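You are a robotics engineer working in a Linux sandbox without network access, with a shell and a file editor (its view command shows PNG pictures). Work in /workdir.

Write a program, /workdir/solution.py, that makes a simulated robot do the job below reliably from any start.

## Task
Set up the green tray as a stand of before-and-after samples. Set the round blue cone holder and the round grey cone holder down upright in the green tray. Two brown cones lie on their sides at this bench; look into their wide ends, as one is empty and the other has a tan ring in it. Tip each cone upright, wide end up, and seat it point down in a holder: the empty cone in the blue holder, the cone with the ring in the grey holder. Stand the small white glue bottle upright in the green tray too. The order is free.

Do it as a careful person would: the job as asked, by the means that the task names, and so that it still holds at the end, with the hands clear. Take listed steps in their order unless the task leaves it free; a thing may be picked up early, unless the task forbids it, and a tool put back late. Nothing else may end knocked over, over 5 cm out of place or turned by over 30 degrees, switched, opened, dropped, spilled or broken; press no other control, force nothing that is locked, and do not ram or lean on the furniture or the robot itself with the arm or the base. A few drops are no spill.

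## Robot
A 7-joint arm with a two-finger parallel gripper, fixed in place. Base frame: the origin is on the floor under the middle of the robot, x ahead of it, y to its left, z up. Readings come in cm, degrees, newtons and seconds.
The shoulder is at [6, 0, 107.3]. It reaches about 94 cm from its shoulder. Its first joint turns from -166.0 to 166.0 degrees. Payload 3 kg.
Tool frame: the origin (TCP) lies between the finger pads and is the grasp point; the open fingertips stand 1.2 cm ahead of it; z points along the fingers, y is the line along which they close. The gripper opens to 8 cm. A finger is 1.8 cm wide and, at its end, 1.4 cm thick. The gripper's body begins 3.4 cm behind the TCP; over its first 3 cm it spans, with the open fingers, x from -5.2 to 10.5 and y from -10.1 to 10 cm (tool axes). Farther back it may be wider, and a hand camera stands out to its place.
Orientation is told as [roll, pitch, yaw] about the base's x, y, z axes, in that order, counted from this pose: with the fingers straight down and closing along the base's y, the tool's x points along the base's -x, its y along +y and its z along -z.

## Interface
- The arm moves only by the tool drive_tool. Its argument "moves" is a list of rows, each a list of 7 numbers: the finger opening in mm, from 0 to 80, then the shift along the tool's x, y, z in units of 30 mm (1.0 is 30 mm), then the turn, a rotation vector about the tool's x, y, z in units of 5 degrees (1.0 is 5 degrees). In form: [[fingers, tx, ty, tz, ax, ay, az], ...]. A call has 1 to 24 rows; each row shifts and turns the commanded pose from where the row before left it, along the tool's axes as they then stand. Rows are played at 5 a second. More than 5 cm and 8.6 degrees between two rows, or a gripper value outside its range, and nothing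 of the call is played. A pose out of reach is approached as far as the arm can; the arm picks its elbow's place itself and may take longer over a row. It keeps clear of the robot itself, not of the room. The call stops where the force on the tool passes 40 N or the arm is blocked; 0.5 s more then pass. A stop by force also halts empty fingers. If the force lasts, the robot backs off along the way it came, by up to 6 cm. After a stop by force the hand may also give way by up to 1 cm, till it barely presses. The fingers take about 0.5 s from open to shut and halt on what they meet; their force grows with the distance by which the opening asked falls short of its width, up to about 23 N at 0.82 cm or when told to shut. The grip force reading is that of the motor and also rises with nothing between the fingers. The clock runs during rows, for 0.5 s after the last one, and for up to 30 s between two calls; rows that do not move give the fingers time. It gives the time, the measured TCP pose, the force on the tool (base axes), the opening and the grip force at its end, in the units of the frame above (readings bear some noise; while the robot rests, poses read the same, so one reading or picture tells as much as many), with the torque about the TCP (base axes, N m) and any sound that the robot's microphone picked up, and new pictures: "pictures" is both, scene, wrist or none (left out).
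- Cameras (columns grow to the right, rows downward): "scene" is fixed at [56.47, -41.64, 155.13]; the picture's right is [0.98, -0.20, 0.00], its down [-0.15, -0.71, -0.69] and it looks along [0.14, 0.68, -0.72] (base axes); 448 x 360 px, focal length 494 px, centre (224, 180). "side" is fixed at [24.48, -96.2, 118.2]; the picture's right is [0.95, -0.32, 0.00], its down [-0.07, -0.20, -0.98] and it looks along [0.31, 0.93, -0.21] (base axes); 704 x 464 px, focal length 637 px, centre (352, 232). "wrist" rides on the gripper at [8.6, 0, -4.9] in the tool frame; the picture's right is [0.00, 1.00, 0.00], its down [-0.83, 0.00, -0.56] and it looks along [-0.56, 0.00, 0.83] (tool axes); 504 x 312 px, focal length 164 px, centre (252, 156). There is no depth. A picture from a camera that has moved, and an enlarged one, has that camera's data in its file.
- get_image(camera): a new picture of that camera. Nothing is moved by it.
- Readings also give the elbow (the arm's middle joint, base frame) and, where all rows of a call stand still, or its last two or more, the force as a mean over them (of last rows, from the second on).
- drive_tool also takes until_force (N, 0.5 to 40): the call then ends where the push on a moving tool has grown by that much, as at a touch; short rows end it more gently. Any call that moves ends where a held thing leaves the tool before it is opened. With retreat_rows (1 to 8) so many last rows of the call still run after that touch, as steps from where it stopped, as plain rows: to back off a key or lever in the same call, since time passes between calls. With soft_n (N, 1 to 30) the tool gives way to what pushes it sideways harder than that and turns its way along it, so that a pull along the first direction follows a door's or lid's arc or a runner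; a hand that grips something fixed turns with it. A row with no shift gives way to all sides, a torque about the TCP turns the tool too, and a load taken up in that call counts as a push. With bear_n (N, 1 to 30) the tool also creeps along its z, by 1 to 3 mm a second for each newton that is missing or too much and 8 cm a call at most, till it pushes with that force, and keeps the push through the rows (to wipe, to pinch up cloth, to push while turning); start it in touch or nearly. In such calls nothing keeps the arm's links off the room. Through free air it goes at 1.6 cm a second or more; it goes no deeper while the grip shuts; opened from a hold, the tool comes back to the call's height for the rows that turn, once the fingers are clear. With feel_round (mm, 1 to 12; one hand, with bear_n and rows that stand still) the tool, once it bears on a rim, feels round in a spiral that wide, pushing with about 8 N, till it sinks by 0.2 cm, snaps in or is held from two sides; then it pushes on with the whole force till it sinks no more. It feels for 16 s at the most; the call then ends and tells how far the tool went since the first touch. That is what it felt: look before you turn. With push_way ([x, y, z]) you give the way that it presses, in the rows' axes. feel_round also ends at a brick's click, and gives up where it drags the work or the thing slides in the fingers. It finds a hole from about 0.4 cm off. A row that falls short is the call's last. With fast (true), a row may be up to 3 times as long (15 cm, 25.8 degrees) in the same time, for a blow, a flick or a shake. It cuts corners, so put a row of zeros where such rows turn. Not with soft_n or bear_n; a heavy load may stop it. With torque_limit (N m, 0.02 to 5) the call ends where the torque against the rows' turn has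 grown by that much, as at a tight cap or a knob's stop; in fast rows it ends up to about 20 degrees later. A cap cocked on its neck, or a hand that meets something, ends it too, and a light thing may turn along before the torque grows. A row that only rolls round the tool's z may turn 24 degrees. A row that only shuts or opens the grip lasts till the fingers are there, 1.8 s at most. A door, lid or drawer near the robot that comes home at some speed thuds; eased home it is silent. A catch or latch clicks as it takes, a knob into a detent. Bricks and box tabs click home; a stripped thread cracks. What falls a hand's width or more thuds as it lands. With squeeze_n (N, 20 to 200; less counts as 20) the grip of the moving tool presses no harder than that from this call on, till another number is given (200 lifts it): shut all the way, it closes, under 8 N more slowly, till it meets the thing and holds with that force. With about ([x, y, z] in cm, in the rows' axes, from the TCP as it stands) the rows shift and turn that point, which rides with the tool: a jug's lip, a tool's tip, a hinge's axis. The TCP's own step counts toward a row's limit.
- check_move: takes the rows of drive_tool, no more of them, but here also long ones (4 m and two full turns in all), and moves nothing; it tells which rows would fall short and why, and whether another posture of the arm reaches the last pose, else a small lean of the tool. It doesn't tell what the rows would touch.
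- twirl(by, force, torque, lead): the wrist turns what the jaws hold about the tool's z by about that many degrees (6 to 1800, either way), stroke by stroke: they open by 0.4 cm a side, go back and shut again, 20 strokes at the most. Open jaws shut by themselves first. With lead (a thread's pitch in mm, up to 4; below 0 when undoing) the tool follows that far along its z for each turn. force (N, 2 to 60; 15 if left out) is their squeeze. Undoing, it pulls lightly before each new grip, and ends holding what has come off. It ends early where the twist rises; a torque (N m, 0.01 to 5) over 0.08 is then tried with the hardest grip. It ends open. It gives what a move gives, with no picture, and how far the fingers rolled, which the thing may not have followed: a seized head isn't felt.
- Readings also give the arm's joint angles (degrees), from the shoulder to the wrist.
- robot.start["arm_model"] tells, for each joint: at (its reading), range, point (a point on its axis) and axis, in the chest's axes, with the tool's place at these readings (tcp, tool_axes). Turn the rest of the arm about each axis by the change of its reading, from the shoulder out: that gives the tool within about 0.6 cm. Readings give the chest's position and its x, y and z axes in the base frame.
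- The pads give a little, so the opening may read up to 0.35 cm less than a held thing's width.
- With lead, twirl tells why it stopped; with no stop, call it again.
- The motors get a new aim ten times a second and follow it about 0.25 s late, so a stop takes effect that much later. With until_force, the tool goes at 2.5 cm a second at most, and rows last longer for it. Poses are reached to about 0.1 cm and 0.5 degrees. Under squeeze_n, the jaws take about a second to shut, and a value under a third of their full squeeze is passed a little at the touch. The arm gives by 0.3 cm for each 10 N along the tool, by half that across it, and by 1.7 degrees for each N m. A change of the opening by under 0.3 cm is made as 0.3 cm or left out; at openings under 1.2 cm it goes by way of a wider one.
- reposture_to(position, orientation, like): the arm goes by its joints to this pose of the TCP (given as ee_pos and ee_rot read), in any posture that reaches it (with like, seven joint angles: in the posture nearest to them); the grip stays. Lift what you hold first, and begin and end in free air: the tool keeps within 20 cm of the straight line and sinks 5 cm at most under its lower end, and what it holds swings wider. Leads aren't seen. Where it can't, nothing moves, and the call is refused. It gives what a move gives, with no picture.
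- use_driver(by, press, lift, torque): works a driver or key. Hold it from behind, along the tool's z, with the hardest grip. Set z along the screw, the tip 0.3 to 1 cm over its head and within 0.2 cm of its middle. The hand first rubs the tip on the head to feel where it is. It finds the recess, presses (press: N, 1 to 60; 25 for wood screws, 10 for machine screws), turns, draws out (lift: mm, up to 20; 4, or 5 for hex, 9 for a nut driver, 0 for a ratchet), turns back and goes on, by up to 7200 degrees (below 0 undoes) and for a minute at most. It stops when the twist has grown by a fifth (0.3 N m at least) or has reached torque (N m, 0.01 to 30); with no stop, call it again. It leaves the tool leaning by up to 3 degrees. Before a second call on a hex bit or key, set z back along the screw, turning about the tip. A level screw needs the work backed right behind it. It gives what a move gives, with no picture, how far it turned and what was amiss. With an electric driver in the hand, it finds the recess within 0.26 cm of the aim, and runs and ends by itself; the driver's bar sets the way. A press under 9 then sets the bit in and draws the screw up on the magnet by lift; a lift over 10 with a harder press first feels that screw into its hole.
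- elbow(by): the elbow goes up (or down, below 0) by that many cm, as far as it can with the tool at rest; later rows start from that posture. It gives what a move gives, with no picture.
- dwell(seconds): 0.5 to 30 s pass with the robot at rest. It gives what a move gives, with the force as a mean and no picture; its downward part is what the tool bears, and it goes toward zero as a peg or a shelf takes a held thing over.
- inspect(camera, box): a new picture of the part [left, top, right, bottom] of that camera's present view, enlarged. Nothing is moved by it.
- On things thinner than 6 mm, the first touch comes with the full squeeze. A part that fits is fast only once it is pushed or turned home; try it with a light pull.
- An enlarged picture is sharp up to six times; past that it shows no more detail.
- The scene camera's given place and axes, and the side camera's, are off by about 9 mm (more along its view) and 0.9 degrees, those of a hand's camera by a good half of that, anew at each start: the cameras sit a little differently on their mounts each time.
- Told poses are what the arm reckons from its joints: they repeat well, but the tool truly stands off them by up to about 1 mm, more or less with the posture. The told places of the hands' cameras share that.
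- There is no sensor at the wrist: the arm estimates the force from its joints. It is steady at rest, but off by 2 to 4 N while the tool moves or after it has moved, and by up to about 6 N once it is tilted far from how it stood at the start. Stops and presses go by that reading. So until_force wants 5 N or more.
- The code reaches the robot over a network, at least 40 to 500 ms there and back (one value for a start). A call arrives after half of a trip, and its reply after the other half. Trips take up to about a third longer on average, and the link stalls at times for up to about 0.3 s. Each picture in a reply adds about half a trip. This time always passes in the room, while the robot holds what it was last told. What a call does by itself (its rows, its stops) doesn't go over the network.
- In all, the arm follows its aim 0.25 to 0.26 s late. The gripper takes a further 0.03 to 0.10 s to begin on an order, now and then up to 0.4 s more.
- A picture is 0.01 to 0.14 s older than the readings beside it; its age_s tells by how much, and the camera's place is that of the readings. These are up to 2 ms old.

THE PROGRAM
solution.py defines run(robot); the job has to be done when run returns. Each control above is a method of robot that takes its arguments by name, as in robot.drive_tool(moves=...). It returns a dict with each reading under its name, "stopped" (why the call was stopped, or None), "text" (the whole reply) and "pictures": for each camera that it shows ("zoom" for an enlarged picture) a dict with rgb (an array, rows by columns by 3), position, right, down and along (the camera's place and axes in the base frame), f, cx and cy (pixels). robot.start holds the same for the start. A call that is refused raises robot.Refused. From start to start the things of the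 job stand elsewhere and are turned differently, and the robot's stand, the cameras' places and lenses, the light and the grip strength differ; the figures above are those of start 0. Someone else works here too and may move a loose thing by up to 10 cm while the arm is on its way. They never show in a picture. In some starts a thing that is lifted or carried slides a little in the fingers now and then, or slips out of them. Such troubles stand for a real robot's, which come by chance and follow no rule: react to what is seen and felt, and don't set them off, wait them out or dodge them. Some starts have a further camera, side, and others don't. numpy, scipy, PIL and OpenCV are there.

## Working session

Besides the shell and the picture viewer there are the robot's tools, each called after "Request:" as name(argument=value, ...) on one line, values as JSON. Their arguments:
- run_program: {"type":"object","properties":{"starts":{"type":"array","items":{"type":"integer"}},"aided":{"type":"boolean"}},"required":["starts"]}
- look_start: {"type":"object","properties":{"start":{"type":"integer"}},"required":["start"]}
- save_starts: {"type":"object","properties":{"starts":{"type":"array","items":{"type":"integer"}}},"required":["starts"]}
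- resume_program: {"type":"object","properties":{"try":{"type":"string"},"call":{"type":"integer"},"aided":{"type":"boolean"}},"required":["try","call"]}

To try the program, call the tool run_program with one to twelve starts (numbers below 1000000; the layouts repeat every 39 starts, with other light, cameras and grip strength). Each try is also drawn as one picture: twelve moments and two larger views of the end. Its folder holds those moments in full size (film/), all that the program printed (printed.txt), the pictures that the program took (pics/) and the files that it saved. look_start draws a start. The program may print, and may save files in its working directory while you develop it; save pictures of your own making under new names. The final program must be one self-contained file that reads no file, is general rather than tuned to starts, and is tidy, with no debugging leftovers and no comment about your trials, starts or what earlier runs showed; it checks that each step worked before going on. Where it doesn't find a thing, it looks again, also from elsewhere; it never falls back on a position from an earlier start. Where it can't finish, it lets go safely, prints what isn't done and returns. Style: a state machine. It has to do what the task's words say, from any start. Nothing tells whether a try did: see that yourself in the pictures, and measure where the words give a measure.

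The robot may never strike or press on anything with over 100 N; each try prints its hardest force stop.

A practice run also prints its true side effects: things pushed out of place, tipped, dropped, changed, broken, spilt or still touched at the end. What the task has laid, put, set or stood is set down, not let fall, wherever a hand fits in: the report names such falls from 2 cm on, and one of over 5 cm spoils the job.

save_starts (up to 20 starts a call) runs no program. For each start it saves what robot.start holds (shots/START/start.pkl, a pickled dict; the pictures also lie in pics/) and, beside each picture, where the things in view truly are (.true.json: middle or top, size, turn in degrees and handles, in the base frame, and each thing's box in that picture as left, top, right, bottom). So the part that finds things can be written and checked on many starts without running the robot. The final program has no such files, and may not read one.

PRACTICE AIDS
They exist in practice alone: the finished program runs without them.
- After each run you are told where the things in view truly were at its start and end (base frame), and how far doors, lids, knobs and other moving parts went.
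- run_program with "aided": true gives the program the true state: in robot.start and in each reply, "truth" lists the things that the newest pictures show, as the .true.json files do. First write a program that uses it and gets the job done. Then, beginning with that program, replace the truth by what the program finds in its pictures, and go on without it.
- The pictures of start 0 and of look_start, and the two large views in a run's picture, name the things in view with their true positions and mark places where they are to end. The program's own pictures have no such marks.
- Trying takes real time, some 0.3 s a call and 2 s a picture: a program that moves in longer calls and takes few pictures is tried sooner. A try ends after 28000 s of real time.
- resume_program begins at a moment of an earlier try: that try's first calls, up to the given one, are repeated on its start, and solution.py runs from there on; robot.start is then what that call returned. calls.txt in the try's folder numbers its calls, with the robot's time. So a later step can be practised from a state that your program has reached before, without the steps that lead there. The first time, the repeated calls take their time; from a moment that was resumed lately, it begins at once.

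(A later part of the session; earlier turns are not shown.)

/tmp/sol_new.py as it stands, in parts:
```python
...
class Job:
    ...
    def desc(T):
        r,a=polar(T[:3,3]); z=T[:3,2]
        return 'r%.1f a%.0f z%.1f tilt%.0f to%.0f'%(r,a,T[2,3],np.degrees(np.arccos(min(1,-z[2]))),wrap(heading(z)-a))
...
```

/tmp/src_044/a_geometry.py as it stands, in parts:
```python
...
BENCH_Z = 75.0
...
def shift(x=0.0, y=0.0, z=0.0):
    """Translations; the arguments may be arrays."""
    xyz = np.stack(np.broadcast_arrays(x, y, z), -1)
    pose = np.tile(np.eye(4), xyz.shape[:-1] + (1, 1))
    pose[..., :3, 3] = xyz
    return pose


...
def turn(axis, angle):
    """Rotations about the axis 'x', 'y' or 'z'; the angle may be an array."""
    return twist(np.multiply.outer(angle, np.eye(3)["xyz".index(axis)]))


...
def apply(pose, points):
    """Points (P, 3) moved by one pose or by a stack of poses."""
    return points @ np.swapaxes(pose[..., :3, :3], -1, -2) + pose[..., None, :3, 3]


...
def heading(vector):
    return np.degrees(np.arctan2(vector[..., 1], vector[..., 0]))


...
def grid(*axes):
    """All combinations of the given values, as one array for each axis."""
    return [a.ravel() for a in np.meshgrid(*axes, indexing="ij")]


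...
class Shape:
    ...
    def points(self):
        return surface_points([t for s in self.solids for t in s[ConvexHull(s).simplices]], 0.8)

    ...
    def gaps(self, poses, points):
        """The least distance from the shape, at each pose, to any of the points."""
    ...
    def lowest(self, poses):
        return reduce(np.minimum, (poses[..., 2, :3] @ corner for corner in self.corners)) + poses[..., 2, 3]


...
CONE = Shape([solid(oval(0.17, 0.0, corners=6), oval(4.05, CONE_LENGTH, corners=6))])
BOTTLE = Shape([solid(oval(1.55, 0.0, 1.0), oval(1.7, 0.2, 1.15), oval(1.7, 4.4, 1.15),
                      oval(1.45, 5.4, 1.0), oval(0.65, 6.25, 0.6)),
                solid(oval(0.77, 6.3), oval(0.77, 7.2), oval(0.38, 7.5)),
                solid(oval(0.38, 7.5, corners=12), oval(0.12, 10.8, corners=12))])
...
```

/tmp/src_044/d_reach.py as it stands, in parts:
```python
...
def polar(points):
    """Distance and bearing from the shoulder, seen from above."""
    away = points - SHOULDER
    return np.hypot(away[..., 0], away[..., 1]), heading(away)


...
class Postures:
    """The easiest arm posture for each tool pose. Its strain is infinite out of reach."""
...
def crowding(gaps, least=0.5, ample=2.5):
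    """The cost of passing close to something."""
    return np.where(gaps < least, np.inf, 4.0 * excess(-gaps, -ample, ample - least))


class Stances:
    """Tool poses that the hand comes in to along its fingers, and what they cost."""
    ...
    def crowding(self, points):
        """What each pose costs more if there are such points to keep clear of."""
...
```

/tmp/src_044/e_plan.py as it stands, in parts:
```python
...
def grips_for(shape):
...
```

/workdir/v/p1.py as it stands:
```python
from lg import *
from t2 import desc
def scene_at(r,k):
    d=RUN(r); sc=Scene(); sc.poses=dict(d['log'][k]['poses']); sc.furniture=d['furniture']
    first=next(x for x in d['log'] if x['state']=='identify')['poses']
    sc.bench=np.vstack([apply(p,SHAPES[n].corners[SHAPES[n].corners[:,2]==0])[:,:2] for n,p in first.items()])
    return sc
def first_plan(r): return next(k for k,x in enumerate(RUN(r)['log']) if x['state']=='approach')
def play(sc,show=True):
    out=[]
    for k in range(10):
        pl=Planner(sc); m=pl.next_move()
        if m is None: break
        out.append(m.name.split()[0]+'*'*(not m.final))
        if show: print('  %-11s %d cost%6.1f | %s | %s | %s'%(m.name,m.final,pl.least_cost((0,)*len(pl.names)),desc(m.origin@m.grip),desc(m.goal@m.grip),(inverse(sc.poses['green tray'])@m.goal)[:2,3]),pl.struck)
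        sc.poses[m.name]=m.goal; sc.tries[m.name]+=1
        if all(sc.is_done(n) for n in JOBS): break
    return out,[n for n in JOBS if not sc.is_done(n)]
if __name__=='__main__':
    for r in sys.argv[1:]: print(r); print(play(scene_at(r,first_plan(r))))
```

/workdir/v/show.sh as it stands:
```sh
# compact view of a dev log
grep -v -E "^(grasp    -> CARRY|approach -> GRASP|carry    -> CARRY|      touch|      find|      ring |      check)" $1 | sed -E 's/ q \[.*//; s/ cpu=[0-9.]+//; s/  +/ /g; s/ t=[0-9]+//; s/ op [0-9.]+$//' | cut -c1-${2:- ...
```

Request:
run_program(starts=[360,361,362,363,364,365,366,367,368,369,370,371])

```text
start 360: the program ran to its end; ended at 310 s after 152 calls; force stops 0; side effects: none; picture: runs/044_start360/film.png
truly, at the start (base frame, cm): cone holder middle [95.3, 12.8, 77.6], turned 19.0 degrees; green packing tray top [54.1, 32.8, 75.4], turned -129.0 degrees; cone holder middle [75.2, 20.0, 77.6], turned 151.0 degrees; brown cone middle [70.6, 6.7, 76.8], turned 30.0 degrees; blue cone holder top [95.3, 12.8, 75.5], turned 19.0 degrees; finished cone middle [51.8, 41.6, 77.2], turned 46.0 degrees; grey cone holder top [75.2, 20.0, 75.5], turned 151.0 degrees; glue bottle middle [77.1, -0.9, 80.4], turned -59.0 degrees; green packing tray middle [54.1, 32.8, 77.5], turned -129.0 degrees
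truly, at the end (base frame, cm): cone holder middle [57.6, 37.2, 78.0], turned 37.0 degrees; green packing tray top [54.1, 32.8, 75.4], turned -129.0 degrees; cone holder middle [57.0, 23.2, 78.0], turned 145.0 degrees; brown cone middle [57.6, 37.2, 80.8], turned 97.0 degrees; blue cone holder top [57.6, 37.2, 75.9], turned 37.0 degrees; finished cone middle [57.0, 23.2, 80.8], turned -155.0 degrees; grey cone holder top [57.0, 23.2, 75.9], turned 145.0 degrees; glue bottle middle [47.3, 38.0, 80.8], turned -5.0 degrees; green packing tray middle [54.1, 32.8, 77.5], turned -129.0 degrees; black backpack middle [42.7, 62.8, 82.5], turned -45.0 degrees; tied cable coil middle [67.5, 61.9, 75.8], turned -105.0 degrees; orange box middle [81.8, 67.7, 117.0], turned -39.0 degrees
The stand of samples is set up.

start 361: the program ran to its end; ended at 268 s after 150 calls; force stops 0; side effects: none; picture: runs/044_start361/film.png
truly, at the start (base frame, cm): cone holder middle [42.8, 72.2, 77.6], turned 80.0 degrees; green packing tray top [11.9, 72.4, 75.4], turned 180.0 degrees; cone holder middle [33.0, 61.0, 77.6], turned 0.0 degrees; brown cone middle [45.2, 59.6, 76.8], turned 75.0 degrees; blue cone holder top [42.8, 72.2, 75.5], turned 80.0 degrees; finished cone middle [17.4, 79.7, 77.2], turned -5.0 degrees; grey cone holder top [33.0, 61.0, 75.5], turned 0.0 degrees; glue bottle middle [56.0, 72.5, 80.4], turned -173.0 degrees
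truly, at the end (base frame, cm): cone holder middle [11.9, 80.5, 78.0], turned 154.0 degrees; green packing tray top [11.9, 72.4, 75.4], turned 180.0 degrees; cone holder middle [17.4, 64.3, 78.0], turned 20.0 degrees; brown cone middle [11.9, 80.5, 80.8], turned 154.0 degrees; finished cone middle [17.4, 64.3, 80.8], turned -160.0 degrees; glue bottle middle [6.0, 64.2, 80.8], turned 12.0 degrees; green packing tray middle [11.9, 72.4, 77.5], turned 180.0 degrees; black backpack middle [-14.2, 79.6, 82.5], turned 0.0 degrees; marker pen middle [-2.5, 109.2, 115.4], turned -4.0 degrees; tied cable coil middle [4.0, 96.5, 75.8], turned -60.0 degrees; orange box middle [10.0, 110.7, 117.0], turned 6.0 degrees; blue label box middle [19.5, 111.5, 115.9], turned 6.0 degrees; drill feed lever middle [-35.3, 73.7, 111.5], turned to -0.0 degrees (shut 0.0, open 75.0); marker pen middle [32.5, 108.8, 115.4], turned 3.0 degrees
truly, parts that move: drill feed lever turns from 0 (shut) to 75 (open) degrees: -0 at the start, -0 to -0 on the way, -0 at the end
The stand of samples is set up.

start 362: the program ran to its end; ended at 237 s after 127 calls; force stops 0; side effects: none; picture: runs/044_start362/film.png
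truly, at the start (base frame, cm): cone holder middle [33.1, 72.8, 77.6], turned 132.0 degrees; green packing tray top [13.0, 66.0, 75.4], turned 0.0 degrees; cone holder middle [32.1, 59.8, 77.6], turned -1.0 degrees; brown cone middle [45.2, 54.6, 76.8], turned 75.0 degrees; blue cone holder top [33.1, 72.8, 75.5], turned 132.0 degrees; finished cone middle [7.6, 58.7, 77.2], turned 175.0 degrees; grey cone holder top [32.1, 59.8, 75.5], turned -1.0 degrees; glue bottle middle [56.3, 74.7, 80.4], turned -147.0 degrees; green packing tray middle [13.0, 66.0, 77.5], turned 0.0 degrees; black backpack middle [-14.2, 74.6, 82.5], turned 0.0 degrees; backpack strap middle [-11.2, 48.6, 67.6]
truly, at the end (base frame, cm): cone holder middle [13.1, 58.0, 78.0], turned 83.0 degrees; green packing tray top [13.0, 66.0, 75.4], turned 0.0 degrees; cone holder middle [7.5, 73.9, 78.0], turned 28.0 degrees; brown cone middle [13.1, 58.0, 80.8], turned 143.0 degrees; blue cone holder top [13.1, 58.0, 75.9], turned 83.0 degrees; finished cone middle [7.5, 73.9, 80.8], turned -152.0 degrees; grey cone holder top [7.5, 73.9, 75.9], turned 28.0 degrees; glue bottle middle [13.2, 65.9, 80.8], turned -104.0 degrees; green packing tray middle [13.0, 66.0, 77.5], turned 0.0 degrees; black backpack middle [-14.2, 74.6, 82.5], turned 0.0 degrees; tied cable coil middle [4.0, 91.5, 75.8], turned -60.0 degrees; orange box middle [10.0, 105.7, 117.0], turned 6.0 degrees; marker pen middle [-2.5, 104.2, 115.4], turned -4.0 degrees; blue label box middle [19.5, 106.5, 115.9], turned 6.0 degrees
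The stand of samples is set up.

start 363: the program ran to its end; ended at 235 s after 132 calls; force stops 0; side effects: none; picture: runs/044_start363/film.png
truly, at the start (base frame, cm): cone holder middle [53.6, 69.7, 77.6], turned -74.0 degrees; green packing tray top [13.0, 66.0, 75.4], turned 0.0 degrees; cone holder middle [33.0, 56.0, 77.6], turned 0.0 degrees; brown cone middle [45.2, 54.6, 76.8], turned 75.0 degrees; blue cone holder top [53.6, 69.7, 75.5], turned -74.0 degrees; finished cone middle [7.6, 58.7, 77.2], turned 175.0 degrees; grey cone holder top [33.0, 56.0, 75.5], turned 0.0 degrees; glue bottle middle [58.2, 52.8, 80.4], turned 15.0 degrees; backpack strap middle [-11.2, 48.6, 67.6]; drill switch middle [-42.0, 57.8, 106.4], turned to -12.0 degrees (shut -12.0, open 12.0); black backpack middle [-14.2, 74.6, 82.5], turned 0.0 degrees; backpack strap middle [-19.7, 48.5, 64.6]; drill quill middle [-42.0, 63.0, 102.0], slid to -0.0 (shut 0.0, open 4.6); drill feed lever middle [-35.3, 68.7, 111.5], turned to -0.0 degrees (shut 0.0, open 75.0); drill chuck middle [-42.0, 63.0, 95.0], turned to 0.0 degrees (shut 0.0, open 360.0); green packing tray middle [13.0, 66.0, 77.5], turned 0.0 degrees
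truly, at the end (base frame, cm): cone holder middle [18.5, 58.0, 78.0], turned -168.0 degrees; green packing tray top [13.0, 66.0, 75.4], turned 0.0 degrees; cone holder middle [12.9, 74.0, 78.0], turned 84.0 degrees; brown cone middle [18.5, 58.0, 80.8], turned 132.0 degrees; blue cone holder top [18.5, 58.0, 75.9], turned -168.0 degrees; finished cone middle [12.9, 74.0, 80.8], turned 144.0 degrees; grey cone holder top [12.9, 74.0, 75.9], turned 84.0 degrees; glue bottle middle [7.5, 57.8, 80.8], turned -108.0 degrees; green packing tray middle [13.0, 66.0, 77.5], turned 0.0 degrees; black backpack middle [-14.2, 74.6, 82.5], turned 0.0 degrees; tied cable coil middle [4.0, 91.5, 75.8], turned -60.0 degrees; orange box middle [10.0, 105.7, 117.0], turned 6.0 degrees; marker pen middle [-2.5, 104.2, 115.4], turned -4.0 degrees; blue label box middle [19.5, 106.5, 115.9], turned 6.0 degrees; marker pen middle [32.5, 103.8, 115.4], turned 3.0 degrees
truly, parts that move: drill switch turns from -12 (shut) to 12 (open) degrees: -12 at the start, -12 to -12 on the way, -12 at the end; drill quill slides from 0 (shut) to 46 (open) mm: -0 at the start, -0 to -0 on the way, -0 at the end; drill feed lever turns from 0 (shut) to 75 (open) degrees: -0 at the start, -0 to -0 on the way, -0 at the end; drill chuck turns from 0 (shut) to 360 (open) degrees: 0 at the start, 0 to 0 on the way, 0 at the end
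The stand of samples is set up.

start 364: the program ran to its end; ended at 234 s after 129 calls; force stops 0; side effects: none; picture: runs/044_start364/film.png
truly, at the start (base frame, cm): cone holder middle [49.7, 76.0, 77.6], turned 81.0 degrees; green packing tray top [13.0, 66.0, 75.4], turned 0.0 degrees; cone holder middle [35.9, 71.1, 77.6], turned 86.0 degrees; brown cone middle [45.2, 54.6, 76.8], turned 75.0 degrees; blue cone holder top [49.7, 76.0, 75.5], turned 81.0 degrees; finished cone middle [7.6, 58.7, 77.2], turned 175.0 degrees; grey cone holder top [35.9, 71.1, 75.5], turned 86.0 degrees; glue bottle middle [57.3, 61.1, 80.4], turned 120.0 degrees; green packing tray middle [13.0, 66.0, 77.5], turned 0.0 degrees
truly, at the end (base frame, cm): cone holder middle [18.5, 66.4, 78.0], turned -154.0 degrees; green packing tray top [13.0, 66.0, 75.4], turned 0.0 degrees; cone holder middle [7.2, 74.0, 78.0], turned 87.0 degrees; brown cone middle [18.5, 66.4, 80.8], turned 146.0 degrees; blue cone holder top [18.5, 66.4, 75.9], turned -154.0 degrees; finished cone middle [7.2, 74.0, 80.8], turned -153.0 degrees; grey cone holder top [7.2, 74.0, 75.9], turned 87.0 degrees; glue bottle middle [13.0, 57.6, 80.8], turned 39.0 degrees; green packing tray middle [13.0, 66.0, 77.5], turned 0.0 degrees; black backpack middle [-14.2, 74.6, 82.5], turned 0.0 degrees; tied cable coil middle [4.0, 91.5, 75.8], turned -60.0 degrees; orange box middle [10.0, 105.7, 117.0], turned 6.0 degrees; blue label box middle [19.5, 106.5, 115.9], turned 6.0 degrees; drill feed lever middle [-35.3, 68.7, 111.5], turned to -0.0 degrees (shut 0.0, open 75.0)
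truly, parts that move: drill feed lever turns from 0 (shut) to 75 (open) degrees: -0 at the start, -0 to -0 on the way, -0 at the end
The stand of samples is set up.

start 365: the program ran to its end; ended at 313 s after 182 calls; force stops 0; side effects: none; picture: runs/044_start365/film.png
truly, at the start (base frame, cm): cone holder middle [34.2, 85.3, 77.6], turned 76.0 degrees; green packing tray top [13.8, 62.8, 75.4], turned 0.0 degrees; cone holder middle [47.1, 75.1, 77.6], turned 123.0 degrees; brown cone middle [45.2, 54.6, 76.8], turned 75.0 degrees; blue cone holder top [34.2, 85.3, 75.5], turned 76.0 degrees; finished cone middle [8.4, 55.5, 77.2], turned 175.0 degrees; grey cone holder top [47.1, 75.1, 75.5], turned 123.0 degrees; glue bottle middle [57.2, 52.2, 80.4], turned 48.0 degrees; green packing tray middle [13.8, 62.8, 77.5], turned 0.0 degrees
truly, at the end (base frame, cm): cone holder middle [19.0, 62.7, 78.0], turned 64.0 degrees; green packing tray top [13.8, 62.8, 75.4], turned 0.0 degrees; cone holder middle [8.1, 71.0, 78.0], turned 133.0 degrees; brown cone middle [19.0, 62.7, 80.8], turned -116.0 degrees; blue cone holder top [19.0, 62.7, 75.9], turned 64.0 degrees; finished cone middle [8.1, 71.0, 80.8], turned -167.0 degrees; grey cone holder top [8.1, 71.0, 75.9], turned 133.0 degrees; glue bottle middle [13.9, 54.5, 80.8], turned 14.0 degrees; green packing tray middle [13.8, 62.8, 77.5], turned 0.0 degrees; black backpack middle [-14.2, 74.6, 82.5], turned 0.0 degrees; tied cable coil middle [4.0, 91.5, 75.8], turned -60.0 degrees; orange box middle [10.0, 105.7, 117.0], turned 6.0 degrees; marker pen middle [-2.5, 104.2, 115.4], turned -4.0 degrees
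The grey holder slipped out of the fingers.
The stand of samples is set up.

start 366: the program ran to its end; ended at 301 s after 159 calls; force stops 0; side effects: none; picture: runs/044_start366/film.png
truly, at the start (base frame, cm): cone holder middle [96.1, 12.8, 77.6], turned -104.0 degrees; green packing tray top [55.9, 37.5, 75.4], turned -45.0 degrees; cone holder middle [62.9, 16.3, 77.6], turned -45.0 degrees; brown cone middle [70.6, 6.6, 76.8], turned 30.0 degrees; blue cone holder top [96.1, 12.8, 75.5], turned -104.0 degrees; finished cone middle [46.9, 36.1, 77.2], turned 130.0 degrees; grey cone holder top [62.9, 16.3, 75.5], turned -45.0 degrees; glue bottle middle [84.8, -1.5, 80.4], turned 53.0 degrees; black backpack middle [42.7, 62.8, 82.5], turned -45.0 degrees; drill feed lever middle [23.6, 73.5, 111.5], turned to -0.0 degrees (shut 0.0, open 75.0); backpack strap middle [26.4, 42.3, 67.6]; backpack strap middle [20.3, 48.2, 64.6]; green packing tray middle [55.9, 37.5, 77.5], turned -45.0 degrees; drill cable middle [26.4, 51.6, 58.5]
truly, at the end (base frame, cm): cone holder middle [61.7, 43.4, 78.0], turned -144.0 degrees; green packing tray top [55.9, 37.5, 75.4], turned -45.0 degrees; cone holder middle [54.1, 27.7, 78.0], turned -90.0 degrees; brown cone middle [61.8, 43.4, 80.8], turned 36.0 degrees; blue cone holder top [61.7, 43.4, 75.9], turned -144.0 degrees; finished cone middle [54.1, 27.7, 80.8], turned -150.0 degrees; glue bottle middle [55.9, 37.5, 80.8], turned 3.0 degrees; green packing tray middle [55.9, 37.5, 77.5], turned -45.0 degrees; black backpack middle [42.7, 62.8, 82.5], turned -45.0 degrees; tied cable coil middle [67.5, 61.9, 75.8], turned -105.0 degrees; orange box middle [81.8, 67.7, 117.0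], turned -39.0 degrees; marker pen middle [71.9, 75.4, 115.4], turned -49.0 degrees; blue label box middle [89.1, 61.5, 115.9], turned -39.0 degrees; marker pen middle [96.4, 50.4, 115.4], turned -42.0 degrees
truly, parts that move: drill feed lever turns from 0 (shut) to 75 (open) degrees: -0 at the start, -0 to -0 on the way, -0 at the end
The stand of samples is set up.

start 367: the program ran to its end; ended at 264 s after 138 calls; force stops 0; side effects: none; picture: runs/044_start367/film.png
truly, at the start (base frame, cm): cone holder middle [59.0, 71.0, 77.6], turned 90.0 degrees; green packing tray top [13.0, 66.0, 75.4], turned 0.0 degrees; cone holder middle [36.3, 79.8, 77.6], turned -50.0 degrees; brown cone middle [45.2, 54.6, 76.8], turned 75.0 degrees; blue cone holder top [59.0, 71.0, 75.5], turned 90.0 degrees; finished cone middle [7.6, 58.7, 77.2], turned 175.0 degrees; grey cone holder top [36.3, 79.8, 75.5], turned -50.0 degrees; glue bottle middle [56.9, 61.3, 80.4], turned 177.0 degrees
truly, at the end (base frame, cm): cone holder middle [13.2, 57.8, 78.0], turned 174.0 degrees; green packing tray top [13.0, 66.0, 75.4], turned 0.0 degrees; cone holder middle [7.2, 74.5, 78.0], turned 17.0 degrees; brown cone middle [13.2, 57.8, 80.8], turned -126.0 degrees; blue cone holder top [13.2, 57.8, 75.9], turned 174.0 degrees; finished cone middle [7.2, 74.5, 80.8], turned -163.0 degrees; grey cone holder top [7.2, 74.5, 75.9], turned 17.0 degrees; glue bottle middle [12.9, 66.0, 80.8], turned -88.0 degrees; green packing tray middle [13.0, 66.0, 77.5], turned 0.0 degrees; black backpack middle [-14.2, 74.6, 82.5], turned 0.0 degrees; tied cable coil middle [4.0, 91.5, 75.8], turned -60.0 degrees; orange box middle [10.0, 105.7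, 117.0], turned 6.0 degrees; marker pen middle [-2.5, 104.2, 115.4], turned -4.0 degrees; blue label box middle [19.5, 106.5, 115.9], turned 6.0 degrees; marker pen middle [32.5, 103.8, 115.4], turned 3.0 degrees
truly, parts that move: drill feed lever turns from 0 (shut) to 75 (open) degrees: -0 at the start, -0 to -0 on the way, -0 at the end
The stand of samples is set up.

start 368: the program ran to its end; ended at 330 s after 169 calls; force stops 0; side effects: none; picture: runs/044_start368/film.png
truly, at the start (base frame, cm): cone holder middle [58.9, 62.7, 77.6], turned 19.0 degrees; green packing tray top [13.0, 66.0, 75.4], turned 0.0 degrees; cone holder middle [33.0, 56.0, 77.6], turned 0.0 degrees; brown cone middle [45.2, 54.6, 76.8], turned 75.0 degrees; blue cone holder top [58.9, 62.7, 75.5], turned 19.0 degrees; finished cone middle [7.6, 58.7, 77.2], turned 175.0 degrees; grey cone holder top [33.0, 56.0, 75.5], turned 0.0 degrees; glue bottle middle [51.3, 74.1, 80.4], turned -21.0 degrees
truly, at the end (base frame, cm): cone holder middle [12.8, 57.0, 78.0], turned 86.0 degrees; green packing tray top [13.0, 66.0, 75.4], turned 0.0 degrees; cone holder middle [13.0, 74.1, 78.0], turned 84.0 degrees; brown cone middle [12.8, 57.0, 80.8], turned 86.0 degrees; blue cone holder top [12.8, 57.0, 75.9], turned 86.0 degrees; finished cone middle [13.0, 74.1, 80.8], turned 144.0 degrees; grey cone holder top [13.0, 74.1, 75.9], turned 84.0 degrees; glue bottle middle [13.1, 65.9, 80.8], turned 35.0 degrees; green packing tray middle [13.0, 66.0, 77.5], turned 0.0 degrees; black backpack middle [-14.2, 74.6, 82.5], turned 0.0 degrees; tied cable coil middle [4.0, 91.5, 75.8], turned -60.0 degrees; orange box middle [10.0, 105.7, 117.0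], turned 6.0 degrees; marker pen middle [-2.5, 104.2, 115.4], turned -4.0 degrees; blue label box middle [19.5, 106.5, 115.9], turned 6.0 degrees; marker pen middle [32.5, 103.8, 115.4], turned 3.0 degrees
The empty cone slipped out of the fingers.
The stand of samples is set up.

start 369: the program ran to its end; ended at 300 s after 153 calls; force stops 0; side effects: none; picture: runs/044_start369/film.png
truly, at the start (base frame, cm): cone holder middle [34.1, 85.8, 77.6], turned -15.0 degrees; green packing tray top [13.0, 66.0, 75.4], turned 0.0 degrees; cone holder middle [33.0, 56.0, 77.6], turned 0.0 degrees; brown cone middle [45.2, 54.6, 76.8], turned 75.0 degrees; blue cone holder top [34.1, 85.8, 75.5], turned -15.0 degrees; finished cone middle [7.6, 58.7, 77.2], turned 175.0 degrees; grey cone holder top [33.0, 56.0, 75.5], turned 0.0 degrees; glue bottle middle [55.8, 58.2, 80.4], turned -5.0 degrees; drill switch middle [-42.0, 57.8, 106.4], turned to -12.0 degrees (shut -12.0, open 12.0); drill feed lever middle [-35.3, 68.7, 111.5], turned to -0.0 degrees (shut 0.0, open 75.0); drill quill middle [-42.0, 63.0, 102.0], slid to -0.0 (shut 0.0, open 4.6); drill chuck middle [-42.0, 63.0, 95.0], turned to 0.0 degrees (shut 0.0, open 360.0); black backpack middle [-14.2, 74.6, 82.5], turned 0.0 degrees; backpack strap middle [-11.2, 48.6, 67.6]; backpack strap middle [-19.7, 48.5, 64.6]
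truly, at the end (base frame, cm): cone holder middle [18.6, 74.2, 78.0], turned 19.0 degrees; green packing tray top [13.0, 66.0, 75.4], turned 0.0 degrees; cone holder middle [7.5, 74.1, 78.0], turned 27.0 degrees; brown cone middle [18.6, 74.2, 80.8], turned -161.0 degrees; blue cone holder top [18.6, 74.2, 75.9], turned 19.0 degrees; finished cone middle [7.5, 74.1, 80.8], turned -153.0 degrees; grey cone holder top [7.5, 74.1, 75.9], turned 27.0 degrees; glue bottle middle [13.0, 57.8, 80.8], turned -69.0 degrees; green packing tray middle [13.0, 66.0, 77.5], turned 0.0 degrees; black backpack middle [-14.2, 74.6, 82.5], turned 0.0 degrees; tied cable coil middle [4.0, 91.5, 75.8], turned -60.0 degrees; orange box middle [10.0, 105.7, 117.0], turned 6.0 degrees; marker pen middle [-2.5, 104.2, 115.4], turned -4.0 degrees; blue label box middle [19.5, 106.5, 115.9], turned 6.0 degrees; marker pen middle [32.5, 103.8, 115.4], turned 3.0 degrees
truly, parts that move: drill switch turns from -12 (shut) to 12 (open) degrees: -12 at the start, -12 to -12 on the way, -12 at the end; drill feed lever turns from 0 (shut) to 75 (open) degrees: -0 at the start, -0 to -0 on the way, -0 at the end; drill quill slides from 0 (shut) to 46 (open) mm: -0 at the start, -0 to -0 on the way, -0 at the end; drill chuck turns from 0 (shut) to 360 (open) degrees: 0 at the start, 0 to 0 on the way, 0 at the end
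The stand of samples is set up.

start 370: the program ran to its end; ended at 322 s after 197 calls; force stops 0; side effects: none; picture: runs/044_start370/film.png
truly, at the start (base frame, cm): cone holder middle [46.9, 73.2, 77.6], turned -88.0 degrees; green packing tray top [13.0, 71.0, 75.4], turned 0.0 degrees; cone holder middle [33.0, 61.0, 77.6], turned 0.0 degrees; brown cone middle [45.2, 59.6, 76.8], turned 75.0 degrees; blue cone holder top [46.9, 73.2, 75.5], turned -88.0 degrees; finished cone middle [7.6, 63.7, 77.2], turned 175.0 degrees; grey cone holder top [33.0, 61.0, 75.5], turned 0.0 degrees; glue bottle middle [58.2, 71.7, 80.4], turned -161.0 degrees
truly, at the end (base frame, cm): cone holder middle [12.9, 62.8, 78.0], turned -26.0 degrees; green packing tray top [13.0, 71.0, 75.4], turned 0.0 degrees; cone holder middle [13.0, 79.0, 78.0], turned 84.0 degrees; brown cone middle [12.9, 62.8, 80.8], turned 154.0 degrees; blue cone holder top [12.9, 62.8, 75.9], turned -26.0 degrees; finished cone middle [13.0, 79.0, 80.8], turned 144.0 degrees; grey cone holder top [13.0, 79.0, 75.9], turned 84.0 degrees; glue bottle middle [13.1, 71.0, 80.8], turned -112.0 degrees; green packing tray middle [13.0, 71.0, 77.5], turned 0.0 degrees; black backpack middle [-14.2, 79.6, 82.5], turned 0.0 degrees; tied cable coil middle [4.0, 96.5, 75.8], turned -60.0 degrees; orange box middle [10.0, 110.7, 117.0], turned 6.0 degrees; marker pen middle [-2.5, 109.2, 115.4], turned -4.0 degrees; blue label box middle [19.5, 111.5, 115.9], turned 6.0 degrees; marker pen middle [32.5, 108.8, 115.4], turned 3.0 degrees
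truly, parts that move: drill feed lever turns from 0 (shut) to 75 (open) degrees: -0 at the start, -0 to -0 on the way, -0 at the end
The grey holder slipped out of the fingers.
The blue holder slipped out of the fingers.
The stand of samples is set up.

start 371: the program ran to its end; ended at 252 s after 134 calls; force stops 0; side effects: none; picture: runs/044_start371/film.png
truly, at the start (base frame, cm): cone holder middle [40.8, 74.5, 77.6], turned 122.0 degrees; green packing tray top [13.0, 66.0, 75.4], turned 0.0 degrees; cone holder middle [33.0, 56.0, 77.6], turned 0.0 degrees; brown cone middle [45.2, 54.6, 76.8], turned 75.0 degrees; blue cone holder top [40.8, 74.5, 75.5], turned 122.0 degrees; finished cone middle [7.6, 58.7, 77.2], turned 175.0 degrees; grey cone holder top [33.0, 56.0, 75.5], turned 0.0 degrees; glue bottle middle [58.5, 72.0, 80.4], turned 111.0 degrees
truly, at the end (base frame, cm): cone holder middle [13.1, 57.5, 78.0], turned 144.0 degrees; green packing tray top [13.0, 66.0, 75.4], turned 0.0 degrees; cone holder middle [13.0, 73.9, 78.0], turned 83.0 degrees; brown cone middle [13.1, 57.5, 80.8], turned 144.0 degrees; finished cone middle [13.0, 73.9, 80.8], turned 143.0 degrees; grey cone holder top [13.0, 73.9, 75.9], turned 83.0 degrees; glue bottle middle [13.0, 66.0, 80.8], turned 144.0 degrees; green packing tray middle [13.0, 66.0, 77.5], turned 0.0 degrees; black backpack middle [-14.2, 74.6, 82.5], turned 0.0 degrees; tied cable coil middle [4.0, 91.5, 75.8], turned -60.0 degrees; blue label box middle [19.5, 106.5, 115.9], turned 6.0 degrees; marker pen middle [32.5, 103.8, 115.4], turned 3.0 degrees
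truly, parts that move: drill feed lever turns from 0 (shut) to 75 (open) degrees: -0 at the start, -0 to -0 on the way, -0 at the end
The stand of samples is set up.
```

```bash
cd /workdir; for s in 365 368 370; do echo "== $s"; bash v/show.sh runs/044_start$s/dev.txt | grep -vE "^ (green|blue|grey|empty|ring|glue|first|second)" | cut -c1-150 | grep -E "APPROACH|slid|slip|SEARCH|search"; done; ls runs | grep -E "start(31|70|343|109|148|187)$"
```

```text
== 365
plan -> APPROACH pic=9 M212/233 grey holder final=1 | r85.5 a61 z78.9 tilt24 to-13 | r70.9 a88 z79.3 tilt24 to45
plan -> APPROACH pic=11 M212/233 grey holder final=0 | r89.9 a57 z79.9 tilt42 to5 | r77.2 a63 z79.9 tilt42 to-2
plan -> SEARCH pic=14 M212/233 grey holder final=0 | r89.7 a57 z79.9 tilt42 to5 | r77.2 a63 z79.9 tilt42 to-2
search -> PLAN pic=16
plan -> APPROACH pic=16 M212/233 grey holder final=1 | r86.3 a59 z79.1 tilt34 to40 | r70.8 a88 z79.5 tilt34 to45
 slid 0.65 0.0
plan -> APPROACH pic=21 M212/233 ring cone final=1 | r59.8 a87 z79.8 tilt34 to137 | r70.2 a87 z85.8 tilt48 to54
plan -> APPROACH pic=27 M212/233 glue bottle final=1 | r73.1 a46 z79.3 tilt32 to-91 | r55.3 a82 z79.7 tilt32 to-165
plan -> APPROACH pic=32 M212/233 blue holder final=0 | r89.6 a72 z79.3 tilt44 to0 | r77.9 a64 z79.3 tilt44 to8
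plan -> APPROACH pic=37 M212/233 blue holder final=1 | r78.3 a64 z78.7 tilt0 to-110 | r64.2 a78 z79.1 tilt0 to-75
plan -> APPROACH pic=42 M212/233 empty cone final=1 | r68.4 a51 z79.4 tilt45 to92 | r64.4 a77 z85.9 tilt32 to110
== 368
plan -> APPROACH pic=11 M212/232 grey holder final=1 | r62.1 a64 z78.7 tilt0 to116 | r74.5 a85 z79.1 tilt0 to-180
plan -> APPROACH pic=16 M212/232 ring cone final=1 | r63.0 a88 z79.8 tilt34 to136 | r73.2 a85 z85.8 tilt48 to-0
 slid 1.45 8.3
plan -> APPROACH pic=22 M212/232 glue bottle final=1 | r86.5 a59 z79.6 tilt36 to-28 | r65.9 a84 z80.0 tilt36 to0
plan -> APPROACH pic=27 M212/232 blue holder final=1 | r82.0 a50 z78.7 tilt12 to-32 | r58.1 a83 z79.1 tilt12 to0
plan -> APPROACH pic=32 M212/232 empty cone final=1 | r68.4 a51 z79.4 tilt45 to92 | r56.8 a83 z85.9 tilt32 to3
 slid 1.67 9.1
plan -> SEARCH pic=36 M212/232 empty cone final=1 | r68.4 a51 z79.4 tilt45 to92 | r56.8 a83 z86.2 tilt30 to28
search -> PLAN pic=38
plan -> APPROACH pic=38 M212/232 empty cone final=1 | r55.9 a77 z83.1 tilt11 to13 | r57.6 a82 z85.9 tilt40 to73
 slid 0.57 2.3
== 370
plan -> APPROACH pic=9 M226/233 grey holder final=1 | r66.7 a66 z78.7 tilt12 to70 | r79.4 a85 z79.1 tilt12 to15
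plan -> SEARCH pic=12 M226/233 grey holder final=1 | r66.7 a66 z78.7 tilt12 to70 | r79.4 a85 z79.1 tilt12 to15
search -> PLAN pic=14
plan -> APPROACH pic=14 M226/233 grey holder final=1 | r66.8 a66 z78.7 tilt0 to128 | r79.5 a85 z79.1 tilt0 to-180
plan -> APPROACH pic=19 M226/233 ring cone final=0 | r67.9 a88 z79.8 tilt29 to111 | r75.3 a68 z79.4 tilt29 to11
plan -> APPROACH pic=24 M226/233 ring cone final=1 | r75.3 a67 z79.4 tilt39 to47 | r78.1 a85 z85.9 tilt40 to-1
 slid 0.72 4.6
plan -> APPROACH pic=29 M226/233 glue bottle final=1 | r88.3 a54 z79.6 tilt36 to-22 | r70.9 a84 z80.0 tilt36 to0
plan -> APPROACH pic=34 M226/233 blue holder final=1 | r83.8 a61 z78.7 tilt12 to-10 | r63.1 a84 z79.1 tilt12 to15
plan -> SEARCH pic=37 M226/233 blue holder final=1 | r83.8 a61 z78.7 tilt12 to-10 | r63.1 a84 z79.1 tilt12 to19
search -> PLAN pic=39
plan -> APPROACH pic=39 M226/233 blue holder final=1 | r79.4 a66 z78.7 tilt12 to-9 | r63.1 a84 z79.1 tilt12 to0
 slid 0.45 0.0
plan -> APPROACH pic=44 M226/233 empty cone final=1 | r72.4 a53 z79.4 tilt45 to90 | r62.0 a83 z85.9 tilt32 to14
 slid 0.79 4.6
009_start70
020_start31
037_start31
038_start343
039_start343
```

Request:
look_start(start=31)

```text
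time_s: 0.0
ee_pos: [41.28, 22.32, 97.68]
ee_rot: [0.0, 0.0, 0.0]
ft_force: [0.0, 0.0, 0.0]
wrist_torque: [0.0, 0.0, 0.0]
opening: 8.0
grip_force: 0.0
joint angles: [32.2, -14.4, 0.1, 149.8, 0.1, 44.5, 32.3]
elbow: [6.09, 0.1, 139.99]
chest position: [-0.02, 0.01, 107.29]
chest axes: [[1.0, 0.0004, 0.0], [-0.0004, 1.0, 0.0], [0.0, 0.0, 1.0]]
pictures: runs/045_start31/pics/000_scene.png, runs/045_start31/pics/000_wrist.png, runs/045_start31/pics/000_side.png
```

View /workdir/runs/045_start31/pics/000_scene.png

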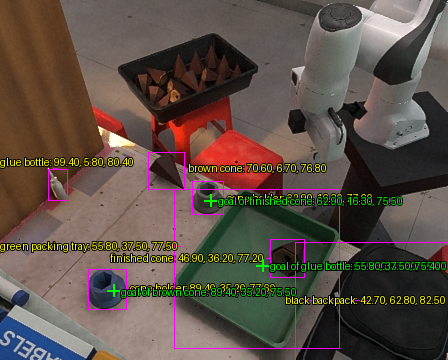

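View /workdir/runs/038_start343/film.png

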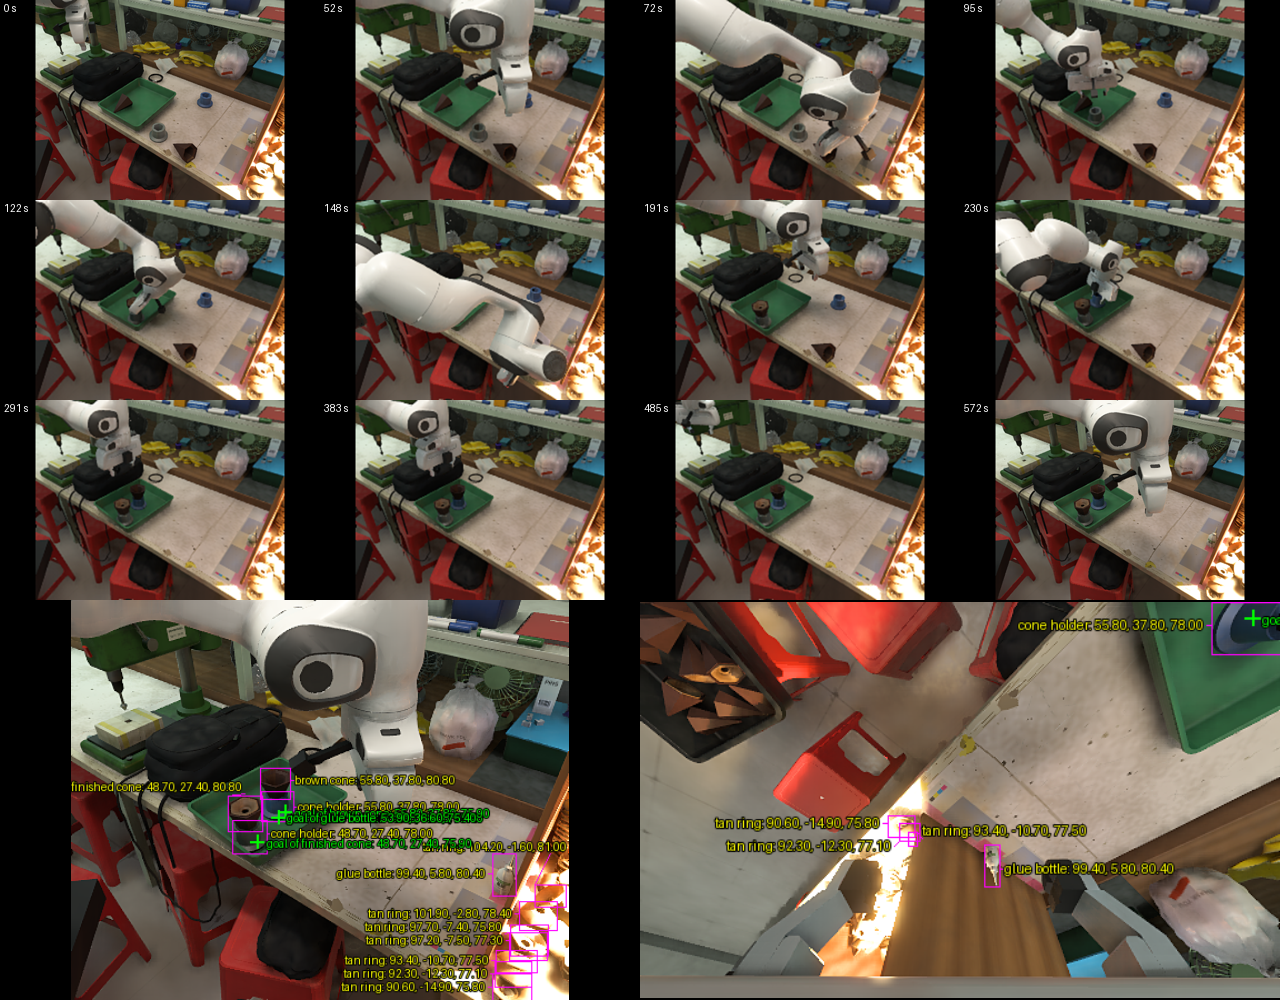

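```bash
cd /workdir && export OMP_NUM_THREADS=1 OPENBLAS_NUM_THREADS=1 && cat src/c_find.py | sed -n 1,40p; cat > v/k1.py <<'EOF'
from p1 import *
for r in ('038:343','037:31'):
    try: sc=scene_at(r,first_plan(r))
    except Exception as e: print(r,e); continue
    pose=sc.poses['glue bottle']; rad,b=polar(pose[:3,3]); print(r,rad,b,heading(pose[:3,0]),KDTree(sc.furniture).query(pose[:3,3]+[0,0,2]))
    g=grips_for(CONE); pts=sc.points('empty cone')
    for phi in (40,50,55,60,65,70,75,80):
        side,slope,roll=grid([1,-1],[21.,25.,30.,36.],[0.,15.,30.,45.])
        half=np.degrees(np.arcsin(np.sin(np.radians(21))/np.cos(np.radians(slope))))
        hooks=shift(*pose[:2,3],BENCH_Z+0.5)@turn('z',b+180+side*phi)@shift(-2.0,side*2.5)@turn('z',-side*(90+half))@turn('y',90-slope)@turn('z',roll)
        tools=hooks[:,None,None]@g.poses
        st=Stances(tools,BENCH_Z,pts,g.cost); c=st.cost+crowding(CONE.gaps(hooks,sc.furniture),0.3,1.0)[:,None,None]
        k=np.unravel_index(c.argmin(),c.shape)
        po=Postures(tools.reshape(-1,4,4))
        print(phi,'n',np.isfinite(c).sum(),'reach',np.isfinite(po.strain).sum(),(po.strain<6).sum(),'best %.1f'%c[k],side[k[0]],slope[k[0]],roll[k[0]],desc(tools[k]),'low %.1f'%(CONE.lowest(hooks[k[0]])-75),'gapb %.1f'%CONE.gaps(hooks[k[0]][None],apply(pose,BOTTLE.points))[0])
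EOF
cd v && python k1.py
```

```text
# ---------------------------------------------------------------- finding things

def resting(shape, tilt, turns, roll=0.0):
    """Poses of a shape tilted on the level z = 0, with its middle over the origin."""
    tilted = turn("x", tilt) @ turn("z", roll) @ shift(*-shape.middle)
    return turn("z", turns) @ shift(z=-shape.lowest(tilted)) @ tilted


ALL_ROUND = np.arange(0.0, 360.0, 10.0)
AS_FOUND = {HOLDER: resting(HOLDER, 0.0, [0.0, 20.0, 40.0]),
            CONE: resting(CONE, 90.0 - CONE_SLOPE, ALL_ROUND),
            BOTTLE: resting(BOTTLE, 0.0, [0.0, 45.0, 90.0, 135.0])}
TOPPLED = {HOLDER: resting(HOLDER, 105.0, ALL_ROUND),
           CONE: resting(CONE, 180.0, ALL_ROUND[:6]),
           BOTTLE: resting(BOTTLE, 90.0, ALL_ROUND)}
SEATED = shift(z=CONE_SEAT) @ resting(CONE, 0.0, ALL_ROUND[:6])
PERCHED = [np.vstack([shift(z=height) @ turn("z", ALL_ROUND[::2]) @ turn("x", tilt) @ shift(*-CONE.middle)
                      for tilt in (30.0, 55.0, 80.0, 105.0)]) for height in (4.0, 7.0)]


def bench_grid(step, z):
    """A square grid of points round the robot, as rows and columns."""
    ticks = np.arange(-110.0, 110.0, step)
    return np.stack(np.broadcast_arrays(ticks[:, None], ticks[None], z), -1)


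def rough_tray(views):
    """The tray's pose from the largest green patch, or None if that is too small."""
    points = bench_grid(1.0, BENCH_Z + TRAY_HEIGHT - 1.0)
    green = (mean_likeness(views, GREEN, points)[0] > 0.4) & (polar(points)[0] < 100)
    labels = ndimage.label(ndimage.binary_opening(ndimage.binary_closing(green), iterations=2))[0]
    areas = np.bincount(labels.ravel(), minlength=2)[1:]
    if areas.max() < TRAY_OUTER.prod():
        return None
    middle, sides, angle = cv2.minAreaRect(points[labels == areas.argmax() + 1][:, :2].astype(np.float32))
    return shift(*middle, BENCH_Z) @ turn("z", angle + 90.0 * (sides[0] > sides[1]))


038:343 [Errno 2] No such file or directory: '/workdir/runs/038_start343/data.pkl'
037:31 93.70585295155536 3.46750259407173 120.52255712771759 (1.7313618806413156, np.int64(1613))
40 n 0 reach 0 0 best inf 1 21.0 0.0 r94.5 tilt 45 to -77 st inf q7 -203 low 0.3 gapb 0.8
50 n 0 reach 0 0 best inf 1 21.0 0.0 r93.1 tilt 45 to -67 st inf q7 -203 low 0.3 gapb 0.7
55 n 0 reach 0 0 best inf 1 21.0 0.0 r92.4 tilt 45 to -62 st inf q7 -203 low 0.3 gapb 0.5
60 n 0 reach 0 0 best inf 1 21.0 0.0 r91.7 tilt 45 to -57 st inf q7 -203 low 0.3 gapb 0.5
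65 n 0 reach 34 14 best inf 1 21.0 0.0 r91.1 tilt 45 to -52 st inf q7 -203 low 0.3 gapb 0.5
70 n 25 reach 397 276 best 1.3 1 30.0 0.0 r90.2 tilt 49 to  -0 st 1.2 q7   90 low 0.4 gapb 0.5
75 n 46 reach 631 494 best 0.8 1 30.0 0.0 r89.7 tilt 49 to   5 st 0.7 q7   73 low 0.4 gapb 0.5
80 n 61 reach 752 624 best 0.5 1 25.0 15.0 r88.9 tilt 43 to   5 st 0.4 q7   56 low 0.4 gapb 0.4
```

```bash
cd /workdir && grep -n "pull\|HOOK_DEPTH\|EASY_REACH" src/*.py exp/devlog.py exp/resume.py | cut -c1-170; cat exp/devlog.py
```

```text
src/e_plan.py:86:EASY_REACH = 86.0                       # from the shoulder, seen from above
src/e_plan.py:87:HOOK_DEPTH = 1.8                        # of a cone's point in the holder that it tows
src/e_plan.py:195:    pull: np.ndarray = None     # for a cone that is to hook its holder at the goal and tow it this way
src/e_plan.py:200:        over_holder = self.name in SEATS and (self.final or self.pull is not None)
src/e_plan.py:342:        if radius < EASY_REACH + 2.0 or lean(pose) > 10.0:
src/e_plan.py:345:        hooks = (from_polar(radius, bearing, BENCH_Z + HOLDER_HEIGHT - HOOK_DEPTH)
src/e_plan.py:349:        for reach, aside in itertools.product((EASY_REACH, EASY_REACH + 2.0), (0.0, 2.0, -2.0, 4.0, -4.0)):
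src/e_plan.py:352:                towing = [Stances(pull @ options.places.tools, BENCH_Z, points, cost).cost for pull in way]
src/e_plan.py:355:                    return replace(move, pull=way[-1])
src/e_plan.py:417:    elif move.pull is not None:
src/h_job.py:256:        needs_target = self.move.final or self.move.pull is not None
src/h_job.py:263:                return State.PLACE if move.pull is None else State.TOW
src/h_job.py:278:            arm.move_to(move.pull @ hooked, 0.5, until_force=14.0)
src/h_job.py:281:        arm.move_to(shift(z=HOOK_DEPTH + 3.0) @ arm.pose, 0.5)


# ======== development wrapper (not part of the final program)
def run(robot):
    import pickle, time, traceback, resource, faulthandler
    np.set_printoptions(suppress=True,precision=2,linewidth=200)
    out=open('dev.txt','w'); LOG=[]; last={}
    faulthandler.enable(out)
    print([(k,resource.getrlimit(getattr(resource,k))) for k in ('RLIMIT_AS','RLIMIT_CPU','RLIMIT_DATA','RLIMIT_RSS')],file=out)
    def P(*a): print(*a,file=out,flush=True)
    def tp(T):
        o={}
        for t in T or []:
            n=t['name']
            if n=='green packing tray':
                c=t.get('top',t.get('centre')); o['green tray']=np.array([c[0],c[1],77.5]),t
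            if n in('blue cone holder','grey cone holder'):
                c=np.array(t.get('top',t.get('centre'))); hs=[h for h in T if h['name']=='cone holder']
                h=min(hs,key=lambda h:np.linalg.norm(h['centre']-c)) if hs else None
                if h and np.linalg.norm(h['centre']-c)<3: o[n[:4]+' holder']=np.array(h['centre']),h
            if n=='glue bottle': o[n]=np.array(t['centre']),t
            if n in('brown cone','finished cone') and t['centre'][2]>70: o['empty cone' if n[0]=='b' else 'ring cone']=np.array(t['centre']),t
        return o
    class R:
        Refused=robot.Refused; start=robot.start
        def __getattr__(s,k):
            def f(**kw):
                o=getattr(robot,k)(**kw)
                if k in('get_image','inspect'):
                    last['truth']=tp(o.get('truth')); LOG.append(dict(pic=list(o['pictures'].values())[0],truth=o.get('truth'),state=last.get('state'),opening=job.arm.opening,error=job.eyes.error,poses=dict(job.scene.poses),move=job.move and dict(vars(job.move))))
                elif k=='check_move':
                    if 'every row' not in o['text']: P('      check:',o['text'].split('truth')[0][:260].replace('\n',' '))
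                else:
                    last['o']=o
                    if o['stopped'] and 'as was asked' not in o['stopped']: P('      STOP',o['stopped'][:200],o['ft_force'])
                    elif o['stopped']: P('      touch z=%.2f'%o['ee_pos'][2],o['ft_force'])
                return o
            return f
    def desc(T):
        r,a=polar(T[:3,3]); z=T[:3,2]
        return 'r%.1f a%.0f z%.1f tilt%.0f to%.0f'%(r,a,T[2,3],np.degrees(np.arccos(min(1,-z[2]))),wrap(heading(z)-a))
    def off(name):
        t=last.get('truth',{}).get(name)
        if t is None or name not in job.scene.poses: return ''
        p=job.scene.poses[name]; sh=SHAPES[name]; c=apply(p,np.array([[0,0,sh.middle[2]]]))[0]
        per={TRAY:180,HOLDER:60,BOTTLE:180,CONE:60}[sh]
        return '%s err %s yaw %.0f tilt %.0f/%s'%(name[:5],c-t[0],(heading(p[:3,0])-t[1].get('yaw',0)+per/2)%per-per/2,lean(p),t[1].get('tilt'))
    job=Job(R())
    def wrapstate(n):
        g=getattr(job,n)
        def f():
            last['state']=n; t=time.process_time(); s=g(); o=last.get('o',robot.start); m=job.move
            x=''
            if n=='plan' and m: x='%s final=%d | %s | %s'%(m.name,m.final,desc(m.origin@m.grip),desc(m.goal@m.grip))
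            if n in('approach','carry','place') and m: x=off(m.name)+' op %.2f q %s'%(job.arm.opening,np.round(o['joint angles']).astype(int))
            if n=='tow': x='%s op %.2f'%(desc(job.arm.pose),job.arm.opening)
            if n=='grasp': x='op %.2f'%job.arm.opening
            if n in('survey','identify','review','search'): x='%s %s\n      '%(job.eyes.error,len(job.scene.furniture))+'\n      '.join('%s %s %s'%(k,job.scene.middle(k),off(k)) for k in job.scene.poses)
        setattr(job,n,f)
    for n in 'survey identify plan approach grasp carry tow place search review leave'.split(): wrapstate(n)
    def spy(obj,n,fmt):
        g=getattr(obj,n)
        def f(*a,**k):
            r=g(*a,**k); x=fmt(r,*a,**k)
            if x: P('     ',x)
            return r
        setattr(obj,n,f)
    spy(job.eyes,'track',lambda r,name,v,closely=False: r.name not in('SAME','HIDDEN') or (closely and r.name!='SAME') and 1 and '' if False else ('track %s %s %s'%(name,r.name,off(name)) if r.name in('MOVED','GONE') or (closely and r.name=='HIDDEN') else ''))
    spy(job.eyes,'find',lambda r,name,*a,**k: '' if r and last['state']=='survey' else 'find %s %s %s'%(name,r,off(name) if r else ''))
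    spy(job.eyes,'grip_now',lambda r,name,g,v: '' if r is g else 'slid %.2f %.1f'%difference(inverse(r),inverse(g)))
    spy(job.eyes,'ring_evidence',lambda r,name,v: 'ring %s %s'%(name,r))
    spy(job.arm,'untwist',lambda r,g: 'UNTWIST %s'%np.round(job.arm.joints))
    spy(job.arm,'travel',lambda r,g,*a: '' if r else 'travel FAILED %s from %s'%(desc(g),desc(job.arm.pose)))
    try: job.run()
    except Exception: P(traceback.format_exc()); raise
    finally: pickle.dump(dict(start=robot.start,log=LOG,furniture=job.scene.furniture),open('data.pkl','wb'))
```

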